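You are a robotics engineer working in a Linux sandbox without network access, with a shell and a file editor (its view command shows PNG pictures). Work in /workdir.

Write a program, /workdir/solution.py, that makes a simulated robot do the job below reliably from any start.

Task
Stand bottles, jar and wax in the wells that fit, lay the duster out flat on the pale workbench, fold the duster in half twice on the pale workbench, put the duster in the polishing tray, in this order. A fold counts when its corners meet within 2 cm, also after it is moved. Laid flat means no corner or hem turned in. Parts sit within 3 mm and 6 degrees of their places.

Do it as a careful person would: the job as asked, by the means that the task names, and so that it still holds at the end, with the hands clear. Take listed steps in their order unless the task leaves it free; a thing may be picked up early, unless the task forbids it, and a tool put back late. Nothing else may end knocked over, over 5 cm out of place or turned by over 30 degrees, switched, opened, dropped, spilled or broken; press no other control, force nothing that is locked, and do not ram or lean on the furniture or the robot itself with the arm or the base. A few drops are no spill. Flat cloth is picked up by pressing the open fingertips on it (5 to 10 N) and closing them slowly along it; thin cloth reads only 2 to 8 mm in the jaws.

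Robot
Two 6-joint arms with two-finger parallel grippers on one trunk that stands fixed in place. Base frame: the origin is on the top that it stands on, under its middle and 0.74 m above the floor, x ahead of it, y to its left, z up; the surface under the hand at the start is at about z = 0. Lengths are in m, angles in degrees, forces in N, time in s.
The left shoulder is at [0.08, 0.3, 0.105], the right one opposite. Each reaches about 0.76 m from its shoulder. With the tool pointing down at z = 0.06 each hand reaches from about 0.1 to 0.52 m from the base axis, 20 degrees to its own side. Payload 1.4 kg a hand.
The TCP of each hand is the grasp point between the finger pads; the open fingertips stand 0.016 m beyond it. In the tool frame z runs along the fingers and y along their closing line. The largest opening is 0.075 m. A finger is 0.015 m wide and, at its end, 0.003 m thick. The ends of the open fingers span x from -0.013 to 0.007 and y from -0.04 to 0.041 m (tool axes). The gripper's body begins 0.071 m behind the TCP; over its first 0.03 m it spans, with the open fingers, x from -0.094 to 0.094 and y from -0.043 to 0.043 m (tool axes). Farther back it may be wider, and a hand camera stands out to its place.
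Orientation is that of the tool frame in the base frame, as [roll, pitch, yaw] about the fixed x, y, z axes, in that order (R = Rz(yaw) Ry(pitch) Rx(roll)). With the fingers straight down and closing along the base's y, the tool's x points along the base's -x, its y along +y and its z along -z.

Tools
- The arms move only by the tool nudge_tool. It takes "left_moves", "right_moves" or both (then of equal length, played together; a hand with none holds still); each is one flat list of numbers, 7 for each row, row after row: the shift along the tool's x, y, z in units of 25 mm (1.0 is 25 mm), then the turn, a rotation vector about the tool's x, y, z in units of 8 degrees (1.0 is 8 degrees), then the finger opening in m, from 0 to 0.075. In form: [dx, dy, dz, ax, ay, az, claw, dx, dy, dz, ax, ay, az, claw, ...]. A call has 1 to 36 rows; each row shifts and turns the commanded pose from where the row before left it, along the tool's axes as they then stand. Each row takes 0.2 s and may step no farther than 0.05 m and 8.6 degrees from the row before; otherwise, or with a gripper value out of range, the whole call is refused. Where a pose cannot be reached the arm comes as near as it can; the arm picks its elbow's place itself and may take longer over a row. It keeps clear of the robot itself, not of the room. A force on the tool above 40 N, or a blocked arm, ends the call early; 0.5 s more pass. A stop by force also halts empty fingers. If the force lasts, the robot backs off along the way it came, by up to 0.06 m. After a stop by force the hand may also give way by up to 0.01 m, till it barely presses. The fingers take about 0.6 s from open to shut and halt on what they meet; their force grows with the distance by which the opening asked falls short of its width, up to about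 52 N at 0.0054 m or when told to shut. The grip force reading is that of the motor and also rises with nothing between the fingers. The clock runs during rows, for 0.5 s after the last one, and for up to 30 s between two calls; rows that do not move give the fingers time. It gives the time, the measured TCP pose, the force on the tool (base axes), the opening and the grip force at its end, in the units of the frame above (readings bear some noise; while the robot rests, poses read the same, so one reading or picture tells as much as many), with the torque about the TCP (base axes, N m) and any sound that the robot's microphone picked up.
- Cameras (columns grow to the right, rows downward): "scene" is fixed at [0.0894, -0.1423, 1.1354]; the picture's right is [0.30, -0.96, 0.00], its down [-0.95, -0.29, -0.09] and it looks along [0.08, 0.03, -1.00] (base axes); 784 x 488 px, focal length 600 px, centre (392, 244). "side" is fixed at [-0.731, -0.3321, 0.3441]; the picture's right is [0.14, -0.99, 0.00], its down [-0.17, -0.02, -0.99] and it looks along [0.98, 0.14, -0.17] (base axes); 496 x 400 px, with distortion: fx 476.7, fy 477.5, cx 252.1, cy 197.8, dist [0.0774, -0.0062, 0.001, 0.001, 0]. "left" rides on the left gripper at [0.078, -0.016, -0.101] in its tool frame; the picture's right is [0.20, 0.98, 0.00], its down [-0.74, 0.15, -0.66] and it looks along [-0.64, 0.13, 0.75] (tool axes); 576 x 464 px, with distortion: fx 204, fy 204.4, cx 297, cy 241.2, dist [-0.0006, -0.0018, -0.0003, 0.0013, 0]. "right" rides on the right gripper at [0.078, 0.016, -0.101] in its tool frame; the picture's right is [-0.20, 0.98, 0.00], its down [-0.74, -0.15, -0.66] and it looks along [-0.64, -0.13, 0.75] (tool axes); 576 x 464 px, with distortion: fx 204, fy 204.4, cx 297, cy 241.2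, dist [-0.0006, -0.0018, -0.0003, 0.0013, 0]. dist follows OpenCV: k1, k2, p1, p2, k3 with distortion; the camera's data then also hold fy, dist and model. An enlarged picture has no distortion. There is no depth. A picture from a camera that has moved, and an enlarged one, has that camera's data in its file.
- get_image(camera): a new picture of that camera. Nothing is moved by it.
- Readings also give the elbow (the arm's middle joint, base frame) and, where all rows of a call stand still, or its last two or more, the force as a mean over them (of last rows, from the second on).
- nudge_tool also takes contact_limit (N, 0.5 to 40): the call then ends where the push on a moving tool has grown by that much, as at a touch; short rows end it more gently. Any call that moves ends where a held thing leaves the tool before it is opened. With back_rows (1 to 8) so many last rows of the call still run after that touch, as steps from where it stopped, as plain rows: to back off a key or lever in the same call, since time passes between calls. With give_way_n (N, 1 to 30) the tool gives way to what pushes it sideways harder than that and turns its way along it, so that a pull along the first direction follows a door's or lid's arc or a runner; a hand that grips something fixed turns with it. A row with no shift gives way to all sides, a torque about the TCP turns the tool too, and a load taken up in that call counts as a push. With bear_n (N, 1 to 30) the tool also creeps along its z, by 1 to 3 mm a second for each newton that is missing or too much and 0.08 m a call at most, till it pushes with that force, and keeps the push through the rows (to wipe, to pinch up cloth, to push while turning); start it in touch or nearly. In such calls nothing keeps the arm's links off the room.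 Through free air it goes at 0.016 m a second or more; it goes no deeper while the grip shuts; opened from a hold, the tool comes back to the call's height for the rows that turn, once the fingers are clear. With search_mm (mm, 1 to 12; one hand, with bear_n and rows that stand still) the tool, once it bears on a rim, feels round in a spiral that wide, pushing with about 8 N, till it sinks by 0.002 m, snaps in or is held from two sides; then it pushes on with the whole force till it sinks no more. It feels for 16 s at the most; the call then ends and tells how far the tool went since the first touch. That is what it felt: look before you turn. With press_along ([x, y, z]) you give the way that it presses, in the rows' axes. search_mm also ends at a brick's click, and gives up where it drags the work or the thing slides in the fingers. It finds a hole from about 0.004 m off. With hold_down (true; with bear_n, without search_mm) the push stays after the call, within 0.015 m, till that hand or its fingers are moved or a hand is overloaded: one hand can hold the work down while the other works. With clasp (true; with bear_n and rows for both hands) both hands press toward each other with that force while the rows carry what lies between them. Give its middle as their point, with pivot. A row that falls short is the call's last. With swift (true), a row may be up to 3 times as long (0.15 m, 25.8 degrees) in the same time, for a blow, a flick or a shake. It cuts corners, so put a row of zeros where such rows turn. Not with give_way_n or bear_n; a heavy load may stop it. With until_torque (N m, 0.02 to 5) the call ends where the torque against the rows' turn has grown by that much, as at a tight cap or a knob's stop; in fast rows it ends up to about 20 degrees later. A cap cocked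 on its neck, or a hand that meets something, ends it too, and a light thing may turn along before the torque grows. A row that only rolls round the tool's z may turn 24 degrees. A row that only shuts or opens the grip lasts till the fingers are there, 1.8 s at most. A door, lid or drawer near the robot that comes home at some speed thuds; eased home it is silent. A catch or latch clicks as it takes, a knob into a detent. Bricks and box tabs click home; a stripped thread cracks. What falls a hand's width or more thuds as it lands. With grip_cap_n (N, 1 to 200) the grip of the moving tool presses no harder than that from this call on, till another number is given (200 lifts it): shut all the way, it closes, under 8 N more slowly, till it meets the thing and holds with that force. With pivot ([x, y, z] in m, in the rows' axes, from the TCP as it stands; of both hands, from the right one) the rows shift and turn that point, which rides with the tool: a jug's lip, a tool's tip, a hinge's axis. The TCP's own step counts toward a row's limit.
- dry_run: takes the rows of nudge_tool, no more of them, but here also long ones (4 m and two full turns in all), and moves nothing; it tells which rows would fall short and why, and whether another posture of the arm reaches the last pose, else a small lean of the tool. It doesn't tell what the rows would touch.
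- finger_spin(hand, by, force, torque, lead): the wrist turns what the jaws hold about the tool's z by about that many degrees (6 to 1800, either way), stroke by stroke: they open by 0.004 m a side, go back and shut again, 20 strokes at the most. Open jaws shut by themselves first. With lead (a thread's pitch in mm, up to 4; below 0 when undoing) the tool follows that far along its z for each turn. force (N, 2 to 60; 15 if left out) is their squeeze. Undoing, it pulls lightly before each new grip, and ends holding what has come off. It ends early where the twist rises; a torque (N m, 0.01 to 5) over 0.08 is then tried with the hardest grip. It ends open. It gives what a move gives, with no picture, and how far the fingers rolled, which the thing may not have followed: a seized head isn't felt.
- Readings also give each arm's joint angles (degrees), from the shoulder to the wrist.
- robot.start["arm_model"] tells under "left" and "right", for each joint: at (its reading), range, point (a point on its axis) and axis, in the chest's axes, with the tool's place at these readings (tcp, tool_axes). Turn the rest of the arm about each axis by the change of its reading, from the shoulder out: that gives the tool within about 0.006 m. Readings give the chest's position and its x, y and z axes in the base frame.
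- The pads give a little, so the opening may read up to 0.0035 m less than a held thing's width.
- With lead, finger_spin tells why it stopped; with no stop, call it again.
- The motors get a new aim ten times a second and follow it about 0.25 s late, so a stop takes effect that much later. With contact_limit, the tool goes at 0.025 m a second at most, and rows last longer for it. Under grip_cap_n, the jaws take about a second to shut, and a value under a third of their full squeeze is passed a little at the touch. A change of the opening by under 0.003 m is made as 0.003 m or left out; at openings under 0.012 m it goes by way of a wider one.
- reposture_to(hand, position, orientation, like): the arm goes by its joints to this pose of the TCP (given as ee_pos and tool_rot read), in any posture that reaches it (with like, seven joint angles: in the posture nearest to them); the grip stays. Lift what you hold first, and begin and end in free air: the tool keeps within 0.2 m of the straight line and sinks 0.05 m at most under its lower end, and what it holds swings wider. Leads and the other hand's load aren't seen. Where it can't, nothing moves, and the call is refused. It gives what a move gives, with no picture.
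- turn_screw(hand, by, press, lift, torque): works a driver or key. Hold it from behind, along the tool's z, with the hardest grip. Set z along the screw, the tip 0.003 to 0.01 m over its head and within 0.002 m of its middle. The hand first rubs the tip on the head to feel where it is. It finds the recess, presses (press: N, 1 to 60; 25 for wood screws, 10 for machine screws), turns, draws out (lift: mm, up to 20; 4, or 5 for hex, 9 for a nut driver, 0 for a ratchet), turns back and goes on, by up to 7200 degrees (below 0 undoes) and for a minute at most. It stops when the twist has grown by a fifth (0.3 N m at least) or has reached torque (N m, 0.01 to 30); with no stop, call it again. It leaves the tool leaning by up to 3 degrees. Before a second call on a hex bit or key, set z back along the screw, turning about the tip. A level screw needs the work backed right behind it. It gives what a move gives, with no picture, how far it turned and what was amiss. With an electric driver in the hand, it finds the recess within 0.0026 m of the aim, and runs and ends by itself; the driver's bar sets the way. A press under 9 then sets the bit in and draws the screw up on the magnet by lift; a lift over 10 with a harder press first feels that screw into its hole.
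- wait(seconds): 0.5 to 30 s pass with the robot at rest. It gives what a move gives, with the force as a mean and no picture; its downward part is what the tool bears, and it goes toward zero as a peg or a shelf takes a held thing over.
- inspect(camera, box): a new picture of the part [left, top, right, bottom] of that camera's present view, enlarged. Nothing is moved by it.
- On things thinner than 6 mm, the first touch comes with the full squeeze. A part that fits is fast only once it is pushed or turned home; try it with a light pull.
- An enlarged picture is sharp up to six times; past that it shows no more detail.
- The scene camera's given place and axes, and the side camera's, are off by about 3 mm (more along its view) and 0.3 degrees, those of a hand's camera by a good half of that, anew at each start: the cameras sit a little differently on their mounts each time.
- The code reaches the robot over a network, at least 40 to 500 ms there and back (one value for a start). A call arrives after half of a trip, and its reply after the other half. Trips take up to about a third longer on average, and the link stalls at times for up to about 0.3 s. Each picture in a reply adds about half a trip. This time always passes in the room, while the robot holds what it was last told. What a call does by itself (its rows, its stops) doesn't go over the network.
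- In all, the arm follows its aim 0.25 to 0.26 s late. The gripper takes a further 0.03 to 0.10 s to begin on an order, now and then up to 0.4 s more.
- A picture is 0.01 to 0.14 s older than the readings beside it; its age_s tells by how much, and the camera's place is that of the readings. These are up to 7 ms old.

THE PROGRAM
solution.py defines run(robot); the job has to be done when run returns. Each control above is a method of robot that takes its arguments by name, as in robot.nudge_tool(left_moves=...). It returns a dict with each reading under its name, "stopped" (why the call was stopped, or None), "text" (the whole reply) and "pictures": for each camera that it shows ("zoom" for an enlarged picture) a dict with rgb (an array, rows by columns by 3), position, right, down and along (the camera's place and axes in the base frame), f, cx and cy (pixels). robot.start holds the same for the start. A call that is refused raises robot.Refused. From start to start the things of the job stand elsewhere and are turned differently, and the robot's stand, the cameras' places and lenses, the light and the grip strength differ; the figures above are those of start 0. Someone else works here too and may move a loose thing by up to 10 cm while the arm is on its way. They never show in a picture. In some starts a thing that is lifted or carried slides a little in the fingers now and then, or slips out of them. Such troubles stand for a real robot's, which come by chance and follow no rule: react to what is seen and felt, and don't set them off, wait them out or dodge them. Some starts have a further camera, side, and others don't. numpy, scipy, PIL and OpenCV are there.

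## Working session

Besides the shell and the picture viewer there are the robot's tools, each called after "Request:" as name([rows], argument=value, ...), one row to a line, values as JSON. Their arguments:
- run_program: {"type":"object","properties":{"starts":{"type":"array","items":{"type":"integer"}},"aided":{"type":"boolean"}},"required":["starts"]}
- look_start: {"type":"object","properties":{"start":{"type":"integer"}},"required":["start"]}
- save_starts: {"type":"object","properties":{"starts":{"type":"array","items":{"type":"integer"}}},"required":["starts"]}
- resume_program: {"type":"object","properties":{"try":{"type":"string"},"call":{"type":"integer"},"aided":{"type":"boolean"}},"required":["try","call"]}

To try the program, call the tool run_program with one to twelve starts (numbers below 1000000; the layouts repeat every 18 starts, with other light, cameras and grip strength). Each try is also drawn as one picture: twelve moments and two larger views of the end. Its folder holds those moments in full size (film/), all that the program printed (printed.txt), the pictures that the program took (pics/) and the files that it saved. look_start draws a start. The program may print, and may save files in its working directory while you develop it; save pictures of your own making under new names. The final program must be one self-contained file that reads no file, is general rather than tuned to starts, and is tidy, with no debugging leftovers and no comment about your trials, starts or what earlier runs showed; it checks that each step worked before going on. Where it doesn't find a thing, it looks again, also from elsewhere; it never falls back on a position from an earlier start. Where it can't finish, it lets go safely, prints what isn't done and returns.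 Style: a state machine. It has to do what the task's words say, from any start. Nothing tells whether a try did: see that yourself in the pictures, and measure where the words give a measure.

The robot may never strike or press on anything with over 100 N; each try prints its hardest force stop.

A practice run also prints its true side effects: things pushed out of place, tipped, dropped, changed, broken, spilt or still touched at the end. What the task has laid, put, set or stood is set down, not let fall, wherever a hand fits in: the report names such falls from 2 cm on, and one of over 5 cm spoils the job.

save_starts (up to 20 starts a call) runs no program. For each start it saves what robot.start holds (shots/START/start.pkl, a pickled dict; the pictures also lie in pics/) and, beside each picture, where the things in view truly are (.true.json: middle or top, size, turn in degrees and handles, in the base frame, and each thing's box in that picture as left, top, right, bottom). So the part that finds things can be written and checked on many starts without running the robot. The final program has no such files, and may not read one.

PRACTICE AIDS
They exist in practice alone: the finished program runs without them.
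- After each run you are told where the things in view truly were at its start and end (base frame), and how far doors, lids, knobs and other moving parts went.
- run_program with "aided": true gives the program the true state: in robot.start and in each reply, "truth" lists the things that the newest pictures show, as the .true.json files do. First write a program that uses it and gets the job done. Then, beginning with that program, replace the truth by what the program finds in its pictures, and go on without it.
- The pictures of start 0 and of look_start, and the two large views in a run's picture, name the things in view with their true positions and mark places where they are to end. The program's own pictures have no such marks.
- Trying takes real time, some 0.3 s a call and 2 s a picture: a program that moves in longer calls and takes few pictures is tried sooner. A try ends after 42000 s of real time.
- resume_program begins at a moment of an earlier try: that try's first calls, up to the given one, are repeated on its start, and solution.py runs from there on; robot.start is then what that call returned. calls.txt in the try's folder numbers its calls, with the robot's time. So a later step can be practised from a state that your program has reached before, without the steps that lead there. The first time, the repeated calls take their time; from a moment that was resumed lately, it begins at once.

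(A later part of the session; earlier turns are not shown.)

```bash
cd /workdir; ls; ls parts dev runs | head -150; wc -l parts/*.py dev/*.py
```

```text
dev
parts
pics
runs
shots
solution.py
start0
view
dev:
__pycache__
arm1.py
arm2.py
ba.py
build.py
cal1.pkl
cal1.py
cal2.pkl
cal3.pkl
cam.py
core.py
ex.py
exp.py
h.py
kin.py
lib.py
mont.py
mv.py
off.py
t1.py
t2.py
t3.py
t4.py
t5.py
t6.py
t7.py
t8.py
tray.py
variant

parts:
10_base.py
20_arm.py
30_tray.py
40_room.py
50_slide.py
60_cloth.py
70_hands.py

runs:
002_start0
004_start0
005_start0
006_start0
007_start0
007_start30
007_start9
008_start1
008_start14
008_start22
009_start1
009_start12
009_start14
009_start22
010_start30
011_start0
011_start4
011_start9
012_start9
013_start9
014_start9
015_start9
016_start9
017_start9
018_start9
019_start9
020_start9
021_start9
022_start9
023_start9
024_start0
024_start1
024_start15
024_start16
024_start4
024_start9
025_start4
026_start0
026_start1
026_start4
027_start9
028_start9
029_start9
030_start9
031_start9
032_start9
033_start9
034_start9
035_start9
036_start9
037_start9
038_start9
039_start9
040_start9
041_start9
042_start9
043_start9
044_start9
045_start9
046_start9
047_start9
048_start9
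049_start9
050_start9
051_start9
052_start9
053_start9
054_start9
055_start9
056_start9
057_start9
058_start9
059_start9
060_start9
061_start9
062_start9
063_start9
064_start9
065_start9
066_start9
067_start9
068_start9
069_start9
070_start9
071_start9
072_start9
073_start9
074_start9
075_start9
076_start9
   150 parts/10_base.py
   259 parts/20_arm.py
   261 parts/30_tray.py
   189 parts/40_room.py
   107 parts/50_slide.py
   104 parts/60_cloth.py
   198 parts/70_hands.py
    16 dev/arm1.py
    48 dev/arm2.py
    27 dev/ba.py
     4 dev/build.py
    20 dev/cal1.py
    17 dev/cam.py
  1268 dev/core.py
    88 dev/ex.py
    49 dev/exp.py
    34 dev/h.py
    57 dev/kin.py
    83 dev/lib.py
    12 dev/mont.py
     9 dev/mv.py
    31 dev/off.py
    12 dev/t1.py
     8 dev/t2.py
    11 dev/t3.py
     6 dev/t4.py
    25 dev/t5.py
    10 dev/t6.py
     9 dev/t7.py
    16 dev/t8.py
   104 dev/tray.py
  3232 total
```

```bash
cd /workdir; cat solution.py; cat dev/ex.py dev/h.py dev/off.py
```

```text
import sys; sys.path.insert(0,'/workdir/dev')
from ex import *
def probe(x,a,spot,yaw):
    p=Pinch(a,spot,yaw,0,0.0); x.room.travel(a,p.postures()[0][0],0.0); a.follow([p.pose(0.02)],step=0.02); a.settle(*p.pose(0.02)); a.follow([p.pose(0.008)],step=0.008)
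    a.hold(rows=10,bear_n=5); z=a.tip()[2]; a.shift(0.03*UP); return round(1e3*z,1)
def edge(x,a,place,yaw,inward,depth,t,tag):
    """place: point on the edge; inward: unit vector into the cloth"""
    H=x.H; w=depth+0.008; p=Pinch(a,place+(depth-w/2)*inward,yaw,0,w,inward*w/2)
    p.R=rot(np.cross(vec(inward,0),UP)*np.degrees(t/w))@p.R; p.p=vec(p.spot,0)-p.R@FINGERTIP
    x.room.travel(a,p.postures()[0][0],w); a.follow([p.pose(0.02)],step=0.02); a.settle(*p.pose(0.02)); a.follow([p.pose(0.007)],step=0.008)
    x.rig.picture('scene'); C0=x.C
    def note():
        zoom(x,a,tag+'_%d'%(1e4*a.reading('width')),(250,160,350,240)); x.rig.picture('scene'); print(tag,a.reading('width'),'%.2f'%(vec(a.reading('wrist_torque'))@p.R[:,0]),str(np.rint((x.C-C0)*1000).astype(int)[[1,2] if a is x.L else [0,3]].tolist()))
    H.stroke([p],[w]*10,9); note()
    H.stroke([p],list(np.arange(w,0.0135,-0.004)),9); note()
    last=a.width; H.stroke([p],[last,0,0,0],9); a.hold(rows=2,grip_cap_n=40); note(); a.shift(0.03*UP,grip_cap_n=200); note()
    a.shift(-0.026*UP); a.hold(0.035,2); a.shift(0.03*UP); note()
def run(robot):
    x=X(robot,'066_start9',970); H=x.H; x.show=0; x.look('0')
    u,v=toward(135.5),toward(45.5); A=vec(.243,.238)
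    z=[probe(x,x.L,A-0.1*u+k*0.02*v,-45) for k in (1,-1)]; print(z); t=float(np.clip(z[1]-z[0],1,4))/1000
    x.look('1'); q=[c.place for c in x.o.corners()]; A=max(q,key=lambda p:p[1]); B=max(q,key=lambda p:p[0]); M=min(q,key=lambda p:p[1])
    edge(x,x.L,A-0.014*u,-45,-v,0.02,t,'A20')
    edge(x,x.R,B+0.014*u,135,-v,0.034,t,'B34')
    edge(x,x.R,M+0.014*u,135,v,0.025,t,'M25')
    x.look('2')
from h import *; from core import *
CK={9:('024_start9',72),4:('026_start4',86),1:('026_start1',88),16:('024_start16',74),15:('024_start15',153),0:('026_start0',90)}
class X:
    show=1
    def __init__(s,robot,run,n):
        s.rig,s.room=restore(robot,run,n); s.init()
    def init(s):
        s.rec=s.rig.robot; s.near=s.rig.arms[0 if s.room.open_side>0 else 1]; s.far=s.rig.other(s.near); s.sg=s.near.side
        s.L,s.R=s.A=s.rig.arms; s.H=Hands(s.room)
        for a in s.A:
            if not hasattr(a,'holding'): a.holding=0.001<a.reading('width')<0.006
            a.attitude=getattr(a,'attitude',(getattr(a,'yaw',0.0),0)); a.rest=None,None
        s.area=np.array([[x,y*s.sg,0] for x in np.linspace(.1,.52,7) for y in np.linspace(-.19,.3,9)]); s.room.bare[:]=True
    def ck(s,tag=''): checkpoint(s.rig,s.room,tag)
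    @property
    def C(s): return np.array(s.rec.truth['duster']['own_corners'])
    def look(s,tag,clear=True):
        if clear: s.room.clear_view(s.area)
        c=s.rig.close_up('scene',s.rig.scene,np.array([[x,y*s.sg,0] for x in(.05,.56) for y in(-.19,.4)]))
        d=s.rec.truth['duster']; g=Grid([0.03,0.08*s.sg-0.3],[0.56,0.08*s.sg+0.3],0.00125)
        o=g.picture(c)[0][::-1,::-1,::-1].copy()
        def uv(q): i=g.index(q); return (int(g.shape[1]-1-i[1]),int(g.shape[0]-1-i[0]))
        for k,q in enumerate(d.get('own_corners',[])): cv2.circle(o,uv(q),3,(255,0,0),1); cv2.putText(o,str(k),uv(q),0,0.5,(255,0,0),1)
        s.o=Outline(s.room,c,s.room.arm_mask(c),[0.03,0.11*s.sg-0.32],[0.6,0.11*s.sg+0.32]); s.t=s.o.tips()
        for t in s.t: cv2.line(o,uv(t.place),uv(t.place+0.02*toward(t.inward)),(0,0,255),1); cv2.putText(o,'%d'%t.angle,uv(t.place-0.015*toward(t.inward)+[0,.01]),0,0.4,(0,0,160),1)
        s.s=s.o.stretches()
        for e in s.s*s.show: cv2.line(o,uv(e.ends[0].place),uv(e.ends[1].place),(0,160,0),1); cv2.putText(o,'%.1f'%e.along_weave,uv(e.middle),0,0.45,(0,100,0),1)
        cv2.imwrite(f'o{s.rec.n:04d}_{tag}.png',o)
        print(s.rec.n,tag,str(np.rint(s.C*1000).astype(int).tolist()).replace(' ',''),d.get('lies_open'),'%.2f'%(s.o.area/SIDE**2),{k:v for k,v in d.items() if k not in('name','centre','corners','own_corners','lies_open','top_z','box')} or '')
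        return s.o
    def both(s,pair,force=7):
        s.room.make_way(s.L,[pair.pinches[0].postures()[1][0]])
        ok=s.H.take(pair.pinches,force); print('  take',[(p.spot.round(3).tolist(),int(p.yaw),p.lean,p.arm.reading('width')) for p in pair.pinches])
        if not ok: s.H.let_go(s.A)
        return ok
    def lay(s,pair,end=0.17,drop=0.33,far=0.55,shakes=3):
        s.H.carry(s.A,[*pair.lift,pair.at(0.43,0.44)])
        if shakes: s.H.shake(s.A,shakes)
        s.H.carry(s.A,[pair.at(x,z) for x,z in((far,drop+0.02),(far-0.09,drop-0.04),(end+0.04,0.05),(end,0.015))])
    def spread(s,n):
        for it in range(n):
            if s.H.holders(): s.H.let_go(s.H.holders())
            o=s.look('free'); s.ck()
            if o.area>0.96*SIDE**2: return True
            for e in sorted(s.s,key=lambda e:-(min(e.length,0.34)/0.1+2*e.along_weave-e.bulge/0.02-sum(abs(t.angle-90) for t in e.ends)/60)):
                pair=plan_pair(s.H,o,e,0.04*s.sg)
                if pair: break
                print('  no plan',e.middle)
            else: return False
            if s.both(pair): s.lay(pair)
    def say(s,t): s.rig.picture('scene'); print(t,np.rint(1000*s.L.tip()),str(np.rint(1000*s.C).astype(int).tolist()).replace(' ',''))
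    def corner_pinches(s,places,way,turn,y0,w=0.05):
        P=[]
        for a,place in zip(s.A,places):
            yaw=turn+a.side*y0; c=toward(yaw+90); ins=(-way*toward(turn),-a.side*toward(turn+90))
            drift=sum(w/2*abs(c@d)*d for d in ins)
            P.append(list(s.H.pinches(a,place+drift+sum((0.008+0.005*abs(toward(yaw)@d))*d for d in ins),yaw,w,drift)))
        return s.H.together(*P)
    def corners(s,way,y0):
        tips=[max(s.t,key=lambda t:t.place@[way,k*.7]) for k in (1,-1)]
        turn=wrap(heading(tips[0].place-tips[1].place)-90)
        return Pair(s.corner_pinches([t.place for t in tips],way,turn,y0),turn,0.03)
    def lay_in(s,pair,y0,edge=0.55,end=0.13):
        sp=pair.span-0.004; P=s.corner_pinches([vec(end,0.03+k*0.17) for k in (1,-1)],-1,0,y0); half=(sp-dist(P[0].end,P[1].end))/2
        P=s.corner_pinches([vec(end,0.03+k*(0.17+half)) for k in (1,-1)],-1,0,y0); xe=P[0].end[0]
        s.H.carry(s.A,[pair.at(*q) for q in((edge+0.06,0.35),(edge+0.07,0.2),(edge-0.05,0.1),(edge-0.15,0.06),(xe+0.05,0.035))],0.03,[[p.pose(0.012,True) for p in P]])
        return P
    def release(s,P):
        for p in P: s.H.undo(p)
        s.rig.follow(s.A,[[(a.aimed()[0]+0.04*UP,a.aimed()[1]) for a in s.A]],step=0.015)
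    def quad(s):
        return np.array([max(s.t,key=lambda t:t.place@d).place for d in ((-1,1),(1,1),(1,-1),(-1,-1))])
    def gaps(s):
        C=s.C; return str([int(1000*dist(C[i],C[j])) for i,j in itertools.combinations(range(4),2)])
def variant():
    f='/workdir/dev/variant'; v=int(open(f).read())
    if os.getcwd()!='/tmp/off' or os.environ.get('NEXT'): open(f,'w').write(str(v+1))
    print('variant',v); return v
def zoom(x,a,tag,box=(200,130,400,290)):
    c=x.rec.inspect(camera=a.name,box=list(box))['pictures']['zoom']; cv2.imwrite(f'z{x.rec.n:04d}_{tag}.png',cv2.resize(c['rgb'][...,::-1],(400,320)))
def fold_pick(x,ends,inset=0.015,w=0.05):
    d=unit(ends[0]-ends[1]); sp=[x.o.on_check_line(e+k*inset*d,k*d) for e,k in zip(ends,(-1,1))]
    turn=wrap(heading(sp[0]-sp[1])-90)
    P=x.H.together(*[list(x.H.pinches(a,p,turn-a.side*90,w)) for a,p in zip(x.A,sp)])
    return Pair(P,turn,0.03)
def strip_mid(x):
    q=[t.place for t in x.o.corners()]; k=int(dist(q[0],q[1])<dist(q[1],q[2]))
    return sorted([(q[k]+q[k+1])/2,(q[k+2]+q[(k+3)%4])/2],key=lambda p:-p[1])
"""dev harness: counting wrapper, checkpoints, picture dumps"""
import sys,pickle,json,glob,os,time; sys.path.insert(0,'/workdir/dev')
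import numpy as np, cv2
np.set_printoptions(precision=3,suppress=True,linewidth=170)
class Rec:
    def __init__(s,robot,n=0,save=True):
        s.r=robot; s.n=n; s.start=robot.start; s.Refused=robot.Refused; s.truth={}; s.save=save; s.clock=0; s.readings=None; s.note(robot.start)
    def note(s,rep):
        for t in rep.get('truth') or []:
            if t['name'] not in s.truth or ('centre' in t)==('centre' in s.truth[t['name']]): s.truth[t['name']]=t
        s.clock=rep.get('clock',getattr(s,'clock',0))
    def __getattr__(s,name):
        if name.startswith('__'): raise AttributeError(name)
        def call(**k):
            rep=getattr(s.r,name)(**k); s.n+=1; s.note(rep); s.last=rep
            if s.save and name in('get_image','inspect'):
                c=list(rep['pictures'].values())[0]; f=f"v{s.n:04d}_{k['camera']}{'z' if name=='inspect' else ''}"
                cv2.imwrite(f+'.png',c['rgb'][...,::-1])
                json.dump({**{a:(b.tolist() if hasattr(b,'tolist') else b) for a,b in c.items() if a!='rgb'},'truth':rep.get('truth'),'r':getattr(s,'readings',None)},open(f+'.json','w'))
            if name in('nudge_tool','wait'):
                odd=[l for l in rep['text'].split('\n') if l.strip() and not l.startswith(('clock','left_','right_','chest','left joints','right joints','stops so far'))]
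                if odd: print(f'   !{s.n}',' | '.join(odd)[:330])
            if name in('nudge_tool','wait'): s.readings={a:b for a,b in rep.items() if a.startswith(('left','right'))}
            return rep
        return call
def checkpoint(rig,obj,tag=''):
    rec=rig.robot; rig.robot=None
    pickle.dump((rig,obj,rec.n,rec.truth),open(f'ck{rec.n:04d}.pkl','wb')); rig.robot=rec; print('CK',rec.n,tag,'t=%.0f'%rec.clock)
def restore(robot,run,n):
    rig,obj,n,tr=pickle.load(open(f'/workdir/runs/{run}/ck{n:04d}.pkl','rb')); rig.robot=Rec(robot,n); rig.robot.truth=tr; return rig,obj
def load(f):
    c=json.load(open(f[:-4]+'.json')); c['rgb']=cv2.imread(f)[...,::-1].copy()
    for k in('position','right','down','along'): c[k]=np.array(c[k])
    return c
from ex import *
import ex
from scipy.spatial.transform import Rotation as Ro
class Fake:
    """ideal kinematic stand-in for the robot; pictures are a fixed saved one"""
    Refused=RuntimeError
    def __init__(s,rig,pic,truth):
        s.start=dict(rig.reply); s.rep=dict(rig.reply); s.pic=pic; s.truth=truth; s.pose={a.name:a.aim for a in rig.arms}
    def nudge_tool(s,**k):
        s.rep=dict(s.rep,stopped=None,text='',truth=None)
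        for n in('left','right'):
            p,R=s.pose[n]
            for r in np.reshape(k.get(n+'_moves',[]),(-1,7)):
                lim=3 if k.get('swift') else 1
                assert np.linalg.norm(r[:3])*.025<=.05*lim and np.linalg.norm(r[3:6])*8<=8.6*lim and 0<=r[6]<=.075,r
                p=p+R@r[:3]*.025; R=R@rot(r[3:6]*8); s.rep[n+'_width']=max(r[6],0.0019)
            s.pose[n]=p,R; s.rep[n+'_ee_pos']=p; s.rep[n+'_tool_rot']=Ro.from_matrix(R).as_euler('xyz',degrees=True)
        return s.rep
    def wait(s,**k): return s.rep
    def get_image(s,camera,**k): return {'pictures':{camera:s.pic},'truth':s.pic.get('truth')}
    def inspect(s,**k): return {'pictures':{'zoom':s.pic},'truth':s.pic.get('truth')}
def fake_restore(robot,run,n):
    rig,obj,n,tr=pickle.load(open(f'/workdir/runs/{run}/ck{n:04d}.pkl','rb'))
    fs=sorted(glob.glob(f'/workdir/runs/{run}/v*_scenez.png'),key=lambda f:abs(int(os.path.basename(f)[1:5])-n))
    rig.robot=Rec(Fake(rig,load(fs[0]) if fs else rig.scene,tr),n,save=False); rig.robot.truth=tr; return rig,obj
ex.restore=fake_restore
def offline(run,n):
    os.makedirs('/tmp/off',exist_ok=True); os.chdir('/tmp/off'); return X(None,run,n)
if __name__=='__main__':
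    os.makedirs('/tmp/off',exist_ok=True); os.chdir('/tmp/off')
    g={}; exec(open('/workdir/solution.py').read(),g); g['run'](None)
```

```bash
cd /workdir; cat parts/10_base.py parts/20_arm.py
```

```text
"""Stand four containers in their wells, spread and fold a duster, and put it in the tray."""
import itertools

import cv2
import numpy as np
from scipy import ndimage
from scipy.optimize import least_squares

# ------------------------------------------------------------------ geometry

UP = np.array([0.0, 0.0, 1.0])


class Setback(Exception):
    """A step did not work out; the state machine decides what follows."""


def vec(*parts):
    return np.hstack(parts).astype(float)


def unit(v):
    v = np.asarray(v, float)
    return v / (np.linalg.norm(v) + 1e-12)


def dist(a, b):
    return float(np.linalg.norm(np.asarray(a, float) - b))


def wrap(angle, period=360.0):
    return (angle + period / 2) % period - period / 2


def heading(v):
    return float(np.degrees(np.arctan2(v[1], v[0])))


def toward(angle):
    return np.array([np.cos(np.radians(angle)), np.sin(np.radians(angle))])


def rot_x(angle):
    c, s = np.cos(np.radians(angle)), np.sin(np.radians(angle))
    return np.array([[1, 0, 0], [0, c, -s], [0, s, c]])


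def rot_y(angle):
    c, s = np.cos(np.radians(angle)), np.sin(np.radians(angle))
    return np.array([[c, 0, s], [0, 1, 0], [-s, 0, c]])


def rot_z(angle):
    c, s = np.cos(np.radians(angle)), np.sin(np.radians(angle))
    return np.array([[c, -s, 0], [s, c, 0], [0, 0, 1]])


def rot(vector):
    """Rotation matrix of a rotation vector in degrees."""
    return cv2.Rodrigues(np.radians(np.asarray(vector, float)))[0]


def rotvec(R):
    """Rotation vector of a rotation matrix, in degrees."""
    axis = np.array([R[2, 1] - R[1, 2], R[0, 2] - R[2, 0], R[1, 0] - R[0, 1]]) / 2
    sine = np.linalg.norm(axis)
    return axis * np.degrees(np.arctan2(sine, (np.trace(R) - 1) / 2)) / max(sine, 1e-12)


def upright(yaw):
    """Tool pointing straight down, its camera looking along the heading yaw."""
    return rot_z(yaw) @ np.diag([-1.0, 1.0, -1.0])


def leaning(yaw, lean, lean_heading):
    """As upright, with the fingertips swung out by lean toward lean_heading."""
    return rot_z(lean_heading) @ rot_y(-lean) @ upright(yaw - lean_heading)


# ------------------------------------------------------------------- cameras

def project(cam, points):
    d = np.asarray(points, float) - cam["position"]
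    z = np.maximum(d @ cam["along"], 1e-4)
    x, y = d @ cam["right"] / z, d @ cam["down"] / z
    if cam.get("dist") is not None:
        k1, k2, p1, p2, k3 = cam["dist"]
        xs, ys = np.clip(x, -2, 2), np.clip(y, -2, 2)
        r2 = xs * xs + ys * ys
        gain = 1 + r2 * (k1 + r2 * (k2 + r2 * k3))
        x, y = (x * gain + 2 * p1 * xs * ys + p2 * (r2 + 2 * xs * xs),
                y * gain + p1 * (r2 + 2 * ys * ys) + 2 * p2 * xs * ys)
    return np.stack([cam["f"] * x + cam["cx"], cam.get("fy", cam["f"]) * y + cam["cy"]], -1)


def in_picture(cam, pixels, border=0):
    rows, cols = cam["rgb"].shape[:2]
    return ((pixels > border) & (pixels < [cols - border, rows - border])).all(-1)


def sample(image, pixels):
    """Image values at pixel places given in an array of any shape."""
    shape = pixels.shape[:-1]
    flat = (pixels.reshape(-1, 2) - 0.5).astype(np.float32)
    count = len(flat)
    flat = np.vstack([flat, np.zeros((1000 - count % 1000, 2), np.float32)]).reshape(-1, 1000, 2)
    values = cv2.remap(image, flat[..., 0], flat[..., 1], cv2.INTER_LINEAR, borderMode=cv2.BORDER_REPLICATE)
    return values.reshape(-1, *image.shape[2:])[:count].reshape(*shape, *image.shape[2:])


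def carried(cam, R, shift):
    """The camera after the rigid motion x -> R x + shift."""
    return dict(cam, position=R @ cam["position"] + shift,
                right=R @ cam["right"], down=R @ cam["down"], along=R @ cam["along"])


def nudged(cam, change, pivot):
    """The camera shifted (mm) and turned (degrees) about a pivot."""
    R = rot(change[3:])
    return carried(cam, R, pivot - R @ pivot + change[:3] / 1000)


class Grid:
    """A top-down raster of part of the bench; rows run along x, columns along y."""

    def __init__(self, low, high, cell):
        self.low, self.cell = np.array(low, float), cell
        self.shape = tuple(np.ceil((np.array(high) - low) / cell).astype(int))

    def places(self):
        return self.place(np.moveaxis(np.indices(self.shape), 0, -1))

    def place(self, index):
        return self.low + np.asarray(index) * self.cell

    def index(self, place):
        return (np.asarray(place)[..., :2] - self.low) / self.cell

    def read(self, raster, place):
        i = np.clip(np.rint(self.index(place)).astype(int), 0, np.array(self.shape) - 1)
        return raster[i[..., 0], i[..., 1]]

    def picture(self, cam, z=0.0):
        """The camera's picture laid on the plane z, and which cells it covers."""
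        points = np.dstack([self.places(), np.full(self.shape, z)])
        pixels = project(cam, points)
        shrink = self.cell * cam["f"] / max(cam["position"][2], 0.1)
        rgb = cv2.GaussianBlur(cam["rgb"], (0, 0), 0.4 * shrink) if shrink > 1.5 else cam["rgb"]
        return sample(rgb, pixels), in_picture(cam, pixels, 1)


# ---------------------------------------------------------------------- arms

UPPER_ARM, FOREARM, FOREARM_BEND, WRIST = 0.264, 0.2523, 13.76, 0.0738
WRIST_TO_TCP = np.array([0.044, 0.0, 0.1667])
FINGERTIP = np.array([-0.003, 0.0, 0.016])
JOINT_LOW = np.array([-140.0, -80.0, 26.0, -83.0, -80.0, -113.0])
JOINT_HIGH = np.array([140.0, 112.0, 168.0, 83.0, 80.0, 113.0])
OPEN = 0.075
# Spread of the errors that an arm is calibrated for: joint zeros (degrees), base shift (mm),
# base tilt (degrees), elbow sag (degrees per metre of lever), camera mount (mm, degrees).
ERROR_SPREAD = vec([0.4, 0.5, 1.0, 3, 2.5, 3], [10, 8, 3], [0.25, 0.25], [2.0], [1.7] * 3, [0.2] * 3)


def chain(axis, q):
    """TCP, tool axes and the places of shoulder, elbow, wrist and hand for joint angles q."""
    turn = rot_z(q[0])
    shoulder = axis + 0.02 * turn[:, 0]
    elbow = shoulder + UPPER_ARM * turn @ rot_y(q[1])[:, 2]
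    wrist = elbow + FOREARM * turn @ rot_y(q[1] + q[2] - FOREARM_BEND)[:, 2]
    pitch = turn @ rot_y(q[1] + q[2] + q[3])
    hand = wrist + WRIST * pitch[:, 2]
    R = pitch @ rot_x(q[4]) @ rot_z(q[5])
    return hand + R @ WRIST_TO_TCP, R, (shoulder, elbow, wrist, hand)


def solve_chain(axis, p, R):
    """Joint angles for a pose, or None where it is too far."""
    hand = p - R @ WRIST_TO_TCP - axis
    yaw = heading(hand)
    local = rot_z(-yaw) @ R
    swing = np.degrees(np.arcsin(np.clip(-local[1, 2], -1, 1)))
    pitch = wrap(heading([local[2, 2], local[0, 2]]) - 120) + 120
    roll = heading((rot_x(-swing) @ rot_y(-pitch) @ local)[:, 0])
    out, up = vec(np.hypot(hand[0], hand[1]) - 0.02, hand[2]) - WRIST * toward(pitch)[::-1]
    cosine = (out ** 2 + up ** 2 - UPPER_ARM ** 2 - FOREARM ** 2) / (2 * UPPER_ARM * FOREARM)
    if abs(cosine) > 1:
        return None
    bend = np.degrees(np.arccos(cosine))
    shoulder = heading([up, out]) - heading(vec(UPPER_ARM, 0) + FOREARM * toward(bend))
    return vec(yaw, shoulder, bend + FOREARM_BEND, pitch - shoulder - bend - FOREARM_BEND, swing, roll)


def slack(q):
    """Degrees that the nearest joint has left to its limit."""
    return -90.0 if q is None else float(min((q - JOINT_LOW).min(), (JOINT_HIGH - q).min()))


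class Arm:
    """One arm, commanded in true poses; its calibration turns them into motor poses."""

    def __init__(self, rig, name):
        self.rig, self.name = rig, name
        self.side = 1 if name == "left" else -1
        self.axis = np.array([0.06, 0.3 * self.side, 0.105])
        self.errors = np.zeros(len(ERROR_SPREAD))
        self.sightings = []
        self.calibrated = self.holding = False
        self.attitude = 0.0, 0.0
        self.width = self.reading("width")
        self.aim = p, R = self.motor_pose()
        self.camera = carried(rig.reply["pictures"][name], R.T, -R.T @ p)
        self.rest = None, None

    def reading(self, what):
        return self.rig.reply[f"{self.name}_{what}"]

    def motor_pose(self):
        roll, pitch, yaw = self.reading("tool_rot")
        return vec(self.reading("ee_pos")), rot_z(yaw) @ rot_y(pitch) @ rot_x(roll)

    def motor_joints(self, pose=None):
        return solve_chain(self.axis, *(pose or self.motor_pose()))

    def bearing(self, place):
        return heading(np.asarray(place)[:2] - self.axis[:2])

    def radius(self, place):
        return dist(np.asarray(place)[:2], self.axis[:2])

    @staticmethod
    def joint_errors(q, errors):
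        lever = FOREARM * np.sin(np.radians(q[1] + q[2] - FOREARM_BEND)) + 0.1 * np.sin(np.radians(q[1:4].sum()))
        return errors[:6] + vec(0, 0, errors[11] * (lever - 0.25), 0, 0, 0)

    def true_pose(self, q, errors=None):
        errors = self.errors if errors is None else errors
        p, R, _ = chain(self.axis, q + self.joint_errors(q, errors))
        tilt = rot(vec(errors[9:11], 0))
        return self.axis + tilt @ (p - self.axis) + errors[6:9] / 1000, tilt @ R

    def joints_for(self, p, R):
        untilt = rot(vec(-self.errors[9:11], 0))
        q = solve_chain(self.axis, self.axis + untilt @ (p - self.errors[6:9] / 1000 - self.axis), untilt @ R)
        return None if q is None else q - self.joint_errors(q, self.errors)

    def pose(self):
        return self.true_pose(self.motor_joints())

    def aimed(self):
        return self.true_pose(self.motor_joints(self.aim))

    def tip(self):
        p, R = self.pose()
        return p + R @ FINGERTIP

    def true_camera(self, cam, q, errors=None):
        """A picture of this hand's camera with the camera put where it truly was."""
        errors = self.errors if errors is None else errors
        p0, R0, _ = chain(self.axis, q)
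        p, R = self.true_pose(q, errors)
        turn = R @ rot(errors[15:18]) @ R0.T
        offset = R0.T @ (cam["position"] - p0) + errors[12:15] / 1000
        return carried(cam, turn, p + R @ offset - turn @ cam["position"])

    def learn(self, cam, q, seen, covariance):
        """Add a measured place of the hand camera and fit the arm's errors to all so far."""
        bare = [{k: c[k] for k in ("position", "right", "down", "along")} for c in (cam, seen)]
        weight = np.linalg.inv(np.linalg.cholesky(covariance + np.diag([0.6] * 3 + [0.04] * 3)))
        self.sightings.append((bare[0], q, bare[1], weight))
        self.errors = least_squares(self.misfit, self.errors, loss="soft_l1", f_scale=2.0,
                                    x_scale=ERROR_SPREAD).x

    def misfit(self, errors):
        parts = [errors / ERROR_SPREAD]
        for cam, q, seen, weight in self.sightings:
            model = self.true_camera(cam, q, errors)
            turn = sum(np.outer(model[k], seen[k]) for k in ("right", "down", "along"))
            parts.append(weight @ vec(1000 * (model["position"] - seen["position"]), rotvec(turn)))
        return np.concatenate(parts)

    def spheres(self, q, width):
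        """Centres and radii of balls that enclose the arm; the fingers' ten come first."""
        p, R = self.true_pose(q)
        shoulder, elbow, wrist, hand = chain(self.axis, q)[2]
        crank = elbow + 0.06 * rot_z(q[0]) @ rot_y(q[1] + q[2] - 90)[:, 2]
        finger = [(-0.003, 0.002, 0.008, 0.008), (-0.012, 0.005, -0.012, 0.014), (-0.008, 0.01, -0.036, 0.015),
                  (-0.04, 0.01, -0.035, 0.016), (-0.078, 0.01, -0.05, 0.016)]
        balls = [(x, s * (width / 2 + y), z, r) for x, y, z, r in finger for s in (-1, 1)]
        balls += [(x, y, -0.08, 0.026) for x in (-0.02, -0.07) for y in (-0.02, 0.02)]
        balls += [(0.085, -0.016 * self.side, -0.105, 0.02), (0.035, 0, -0.115, 0.015), (-0.044, 0, -0.12, 0.035)]
        balls = np.array(balls)
        motor = hand - 0.066 * rot_z(q[0]) @ rot_y(q[1:4].sum())[:, 0]
        links = [motor, hand, wrist, elbow, crank]
        links += [a + (b - a) * t for a, b in ((shoulder, elbow), (crank, wrist)) for t in (0.25, 0.5, 0.75)]
        return (np.vstack([p + balls[:, :3] @ R.T, links]),
                vec(balls[:, 3], 0.043, 0.045, 0.05, 0.055, 0.045, [0.04] * 6))

    def resting_spheres(self):
        if self.rest[0] is not self.aim:
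            self.rest = self.aim, self.spheres(self.motor_joints(self.aim), OPEN)
        return self.rest[1]

    def sweep(self, q0, q1):
        """Joint angles, one set for each row, along a straight line in joint space."""
        poses = [chain(self.axis, q0 + (q1 - q0) * k / 8)[:2] for k in range(9)]
        longest = max(max(dist(a[0], b[0]) / 0.044, np.linalg.norm(rotvec(a[1].T @ b[1])) / 8)
                      for a, b in zip(poses, poses[1:]))
        count = int(max(1, np.ceil(8 * longest)))
        return [q0 + (q1 - q0) * k / count for k in range(1, count + 1)]

    def rows(self, path, widths):
        rows, (p0, R0) = [], self.aim
        for q, self.width in zip(path, widths):
            p1, R1, _ = chain(self.axis, q)
            rows += vec(R0.T @ (p1 - p0) / 0.025, rotvec(R0.T @ R1) / 8, self.width).tolist()
            p0, R0 = p1, R1
        return rows

    def play(self, path, width=None, **options):
        return self.rig.play([self], [path], width, **options)

    def follow(self, poses, **options):
        return self.rig.follow([self], [[pose] for pose in poses], **options)

    def shift(self, by, **options):
        return self.rig.shift([self], by, **options)

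    def hold(self, width=None, rows=1, **options):
        return self.rig.hold([self], width, rows, **options)

    def settle(self, p, R):
        self.rig.settle([self], [(p, R)])


def lines(arms, stations, step, turn):
    """For each arm the joint angles, row by row, along straight lines through its poses."""
    paths, last = [[] for _ in arms], [arm.aimed() for arm in arms]
    for poses in stations:
        moves = [(p1 - p0, rotvec(R0.T @ R1)) for (p0, R0), (p1, R1) in zip(last, poses)]
        count = int(np.ceil(max(max(np.linalg.norm(d) / step, np.linalg.norm(w) / turn, 1) for d, w in moves)))
        for arm, path, (p, R), (d, w) in zip(arms, paths, last, moves):
            path += [arm.joints_for(p + d * k / count, R @ rot(w * k / count)) for k in range(1, count + 1)]
        last = poses
    return paths


class Rig:
    """The robot's calls, with the last readings kept."""

    def __init__(self, robot):
        self.robot, self.reply = robot, robot.start
        self.scene = robot.start["pictures"]["scene"]
        self.arms = [Arm(self, "left"), Arm(self, "right")]

    def other(self, arm):
        return self.arms[arm is self.arms[0]]

    def play(self, arms, paths, width=None, **options):
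        """Run joint paths of equal length together; gives why they were stopped, or None."""
        if min(slack(q) for path in paths for q in path) < -2:
            raise Setback("a pose on the way is out of reach")
        widths = [np.broadcast_to(arm.width if width is None else width, len(paths[0])) for arm in arms]
        for first in range(0, len(paths[0]), 36):
            parts = [path[first:first + 36] for path in paths]
            moves = {f"{arm.name}_moves": arm.rows(part, w[first:]) for arm, part, w in zip(arms, parts, widths)}
            self.reply = self.robot.nudge_tool(**moves, **options)
            stopped = self.reply["stopped"] or ("out of reach" if "out of reach" in self.reply["text"] else None)
            free = not stopped and not {"bear_n", "give_way_n"} & set(options)
            for arm, part in zip(arms, parts):
                arm.aim = chain(arm.axis, part[-1])[:2] if free else arm.motor_pose()
            if stopped:
                return stopped
        return None

    def follow(self, arms, stations, step=0.04, turn=7.5, **options):
        return self.play(arms, lines(arms, stations, step, turn), **options)

    def shift(self, arms, by, **options):
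        return self.follow(arms, [[(p + by, R) for p, R in (arm.aimed() for arm in arms)]], **options)

    def hold(self, arms, width=None, rows=1, **options):
        """Stand still, with a new opening if one is given."""
        return self.play(arms, [[arm.motor_joints(arm.aim)] * rows for arm in arms], width, **options)

    def settle(self, arms, poses):
        """Take out what the soft joints leave between the tools and their poses."""
        for _ in range(3):
            if all(dist(p, now) < 0.001 and np.linalg.norm(rotvec(axes.T @ R)) < 0.7
                   for (p, R), (now, axes) in zip(poses, (arm.pose() for arm in arms))):
                break
            for arm in arms:
                arm.aim = arm.motor_pose()
            self.follow(arms, [poses])

    def wait(self, seconds):
        self.reply = self.robot.wait(seconds=seconds)

    def picture(self, camera):
        return self.robot.get_image(camera=camera)["pictures"][camera]

    def close_up(self, camera, view, points, pad=4):
        """An enlarged picture of the part of a view that holds the points."""
        size = np.array(view["rgb"].shape[1::-1])
        pixels = project(view, points)
        low = np.clip(pixels.min(0) - pad, 0, size - 24)
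        high = np.clip(pixels.max(0) + pad, low + 24, size)
        return self.robot.inspect(camera=camera, box=[int(v) for v in (*low, *high)])["pictures"]["zoom"]
```

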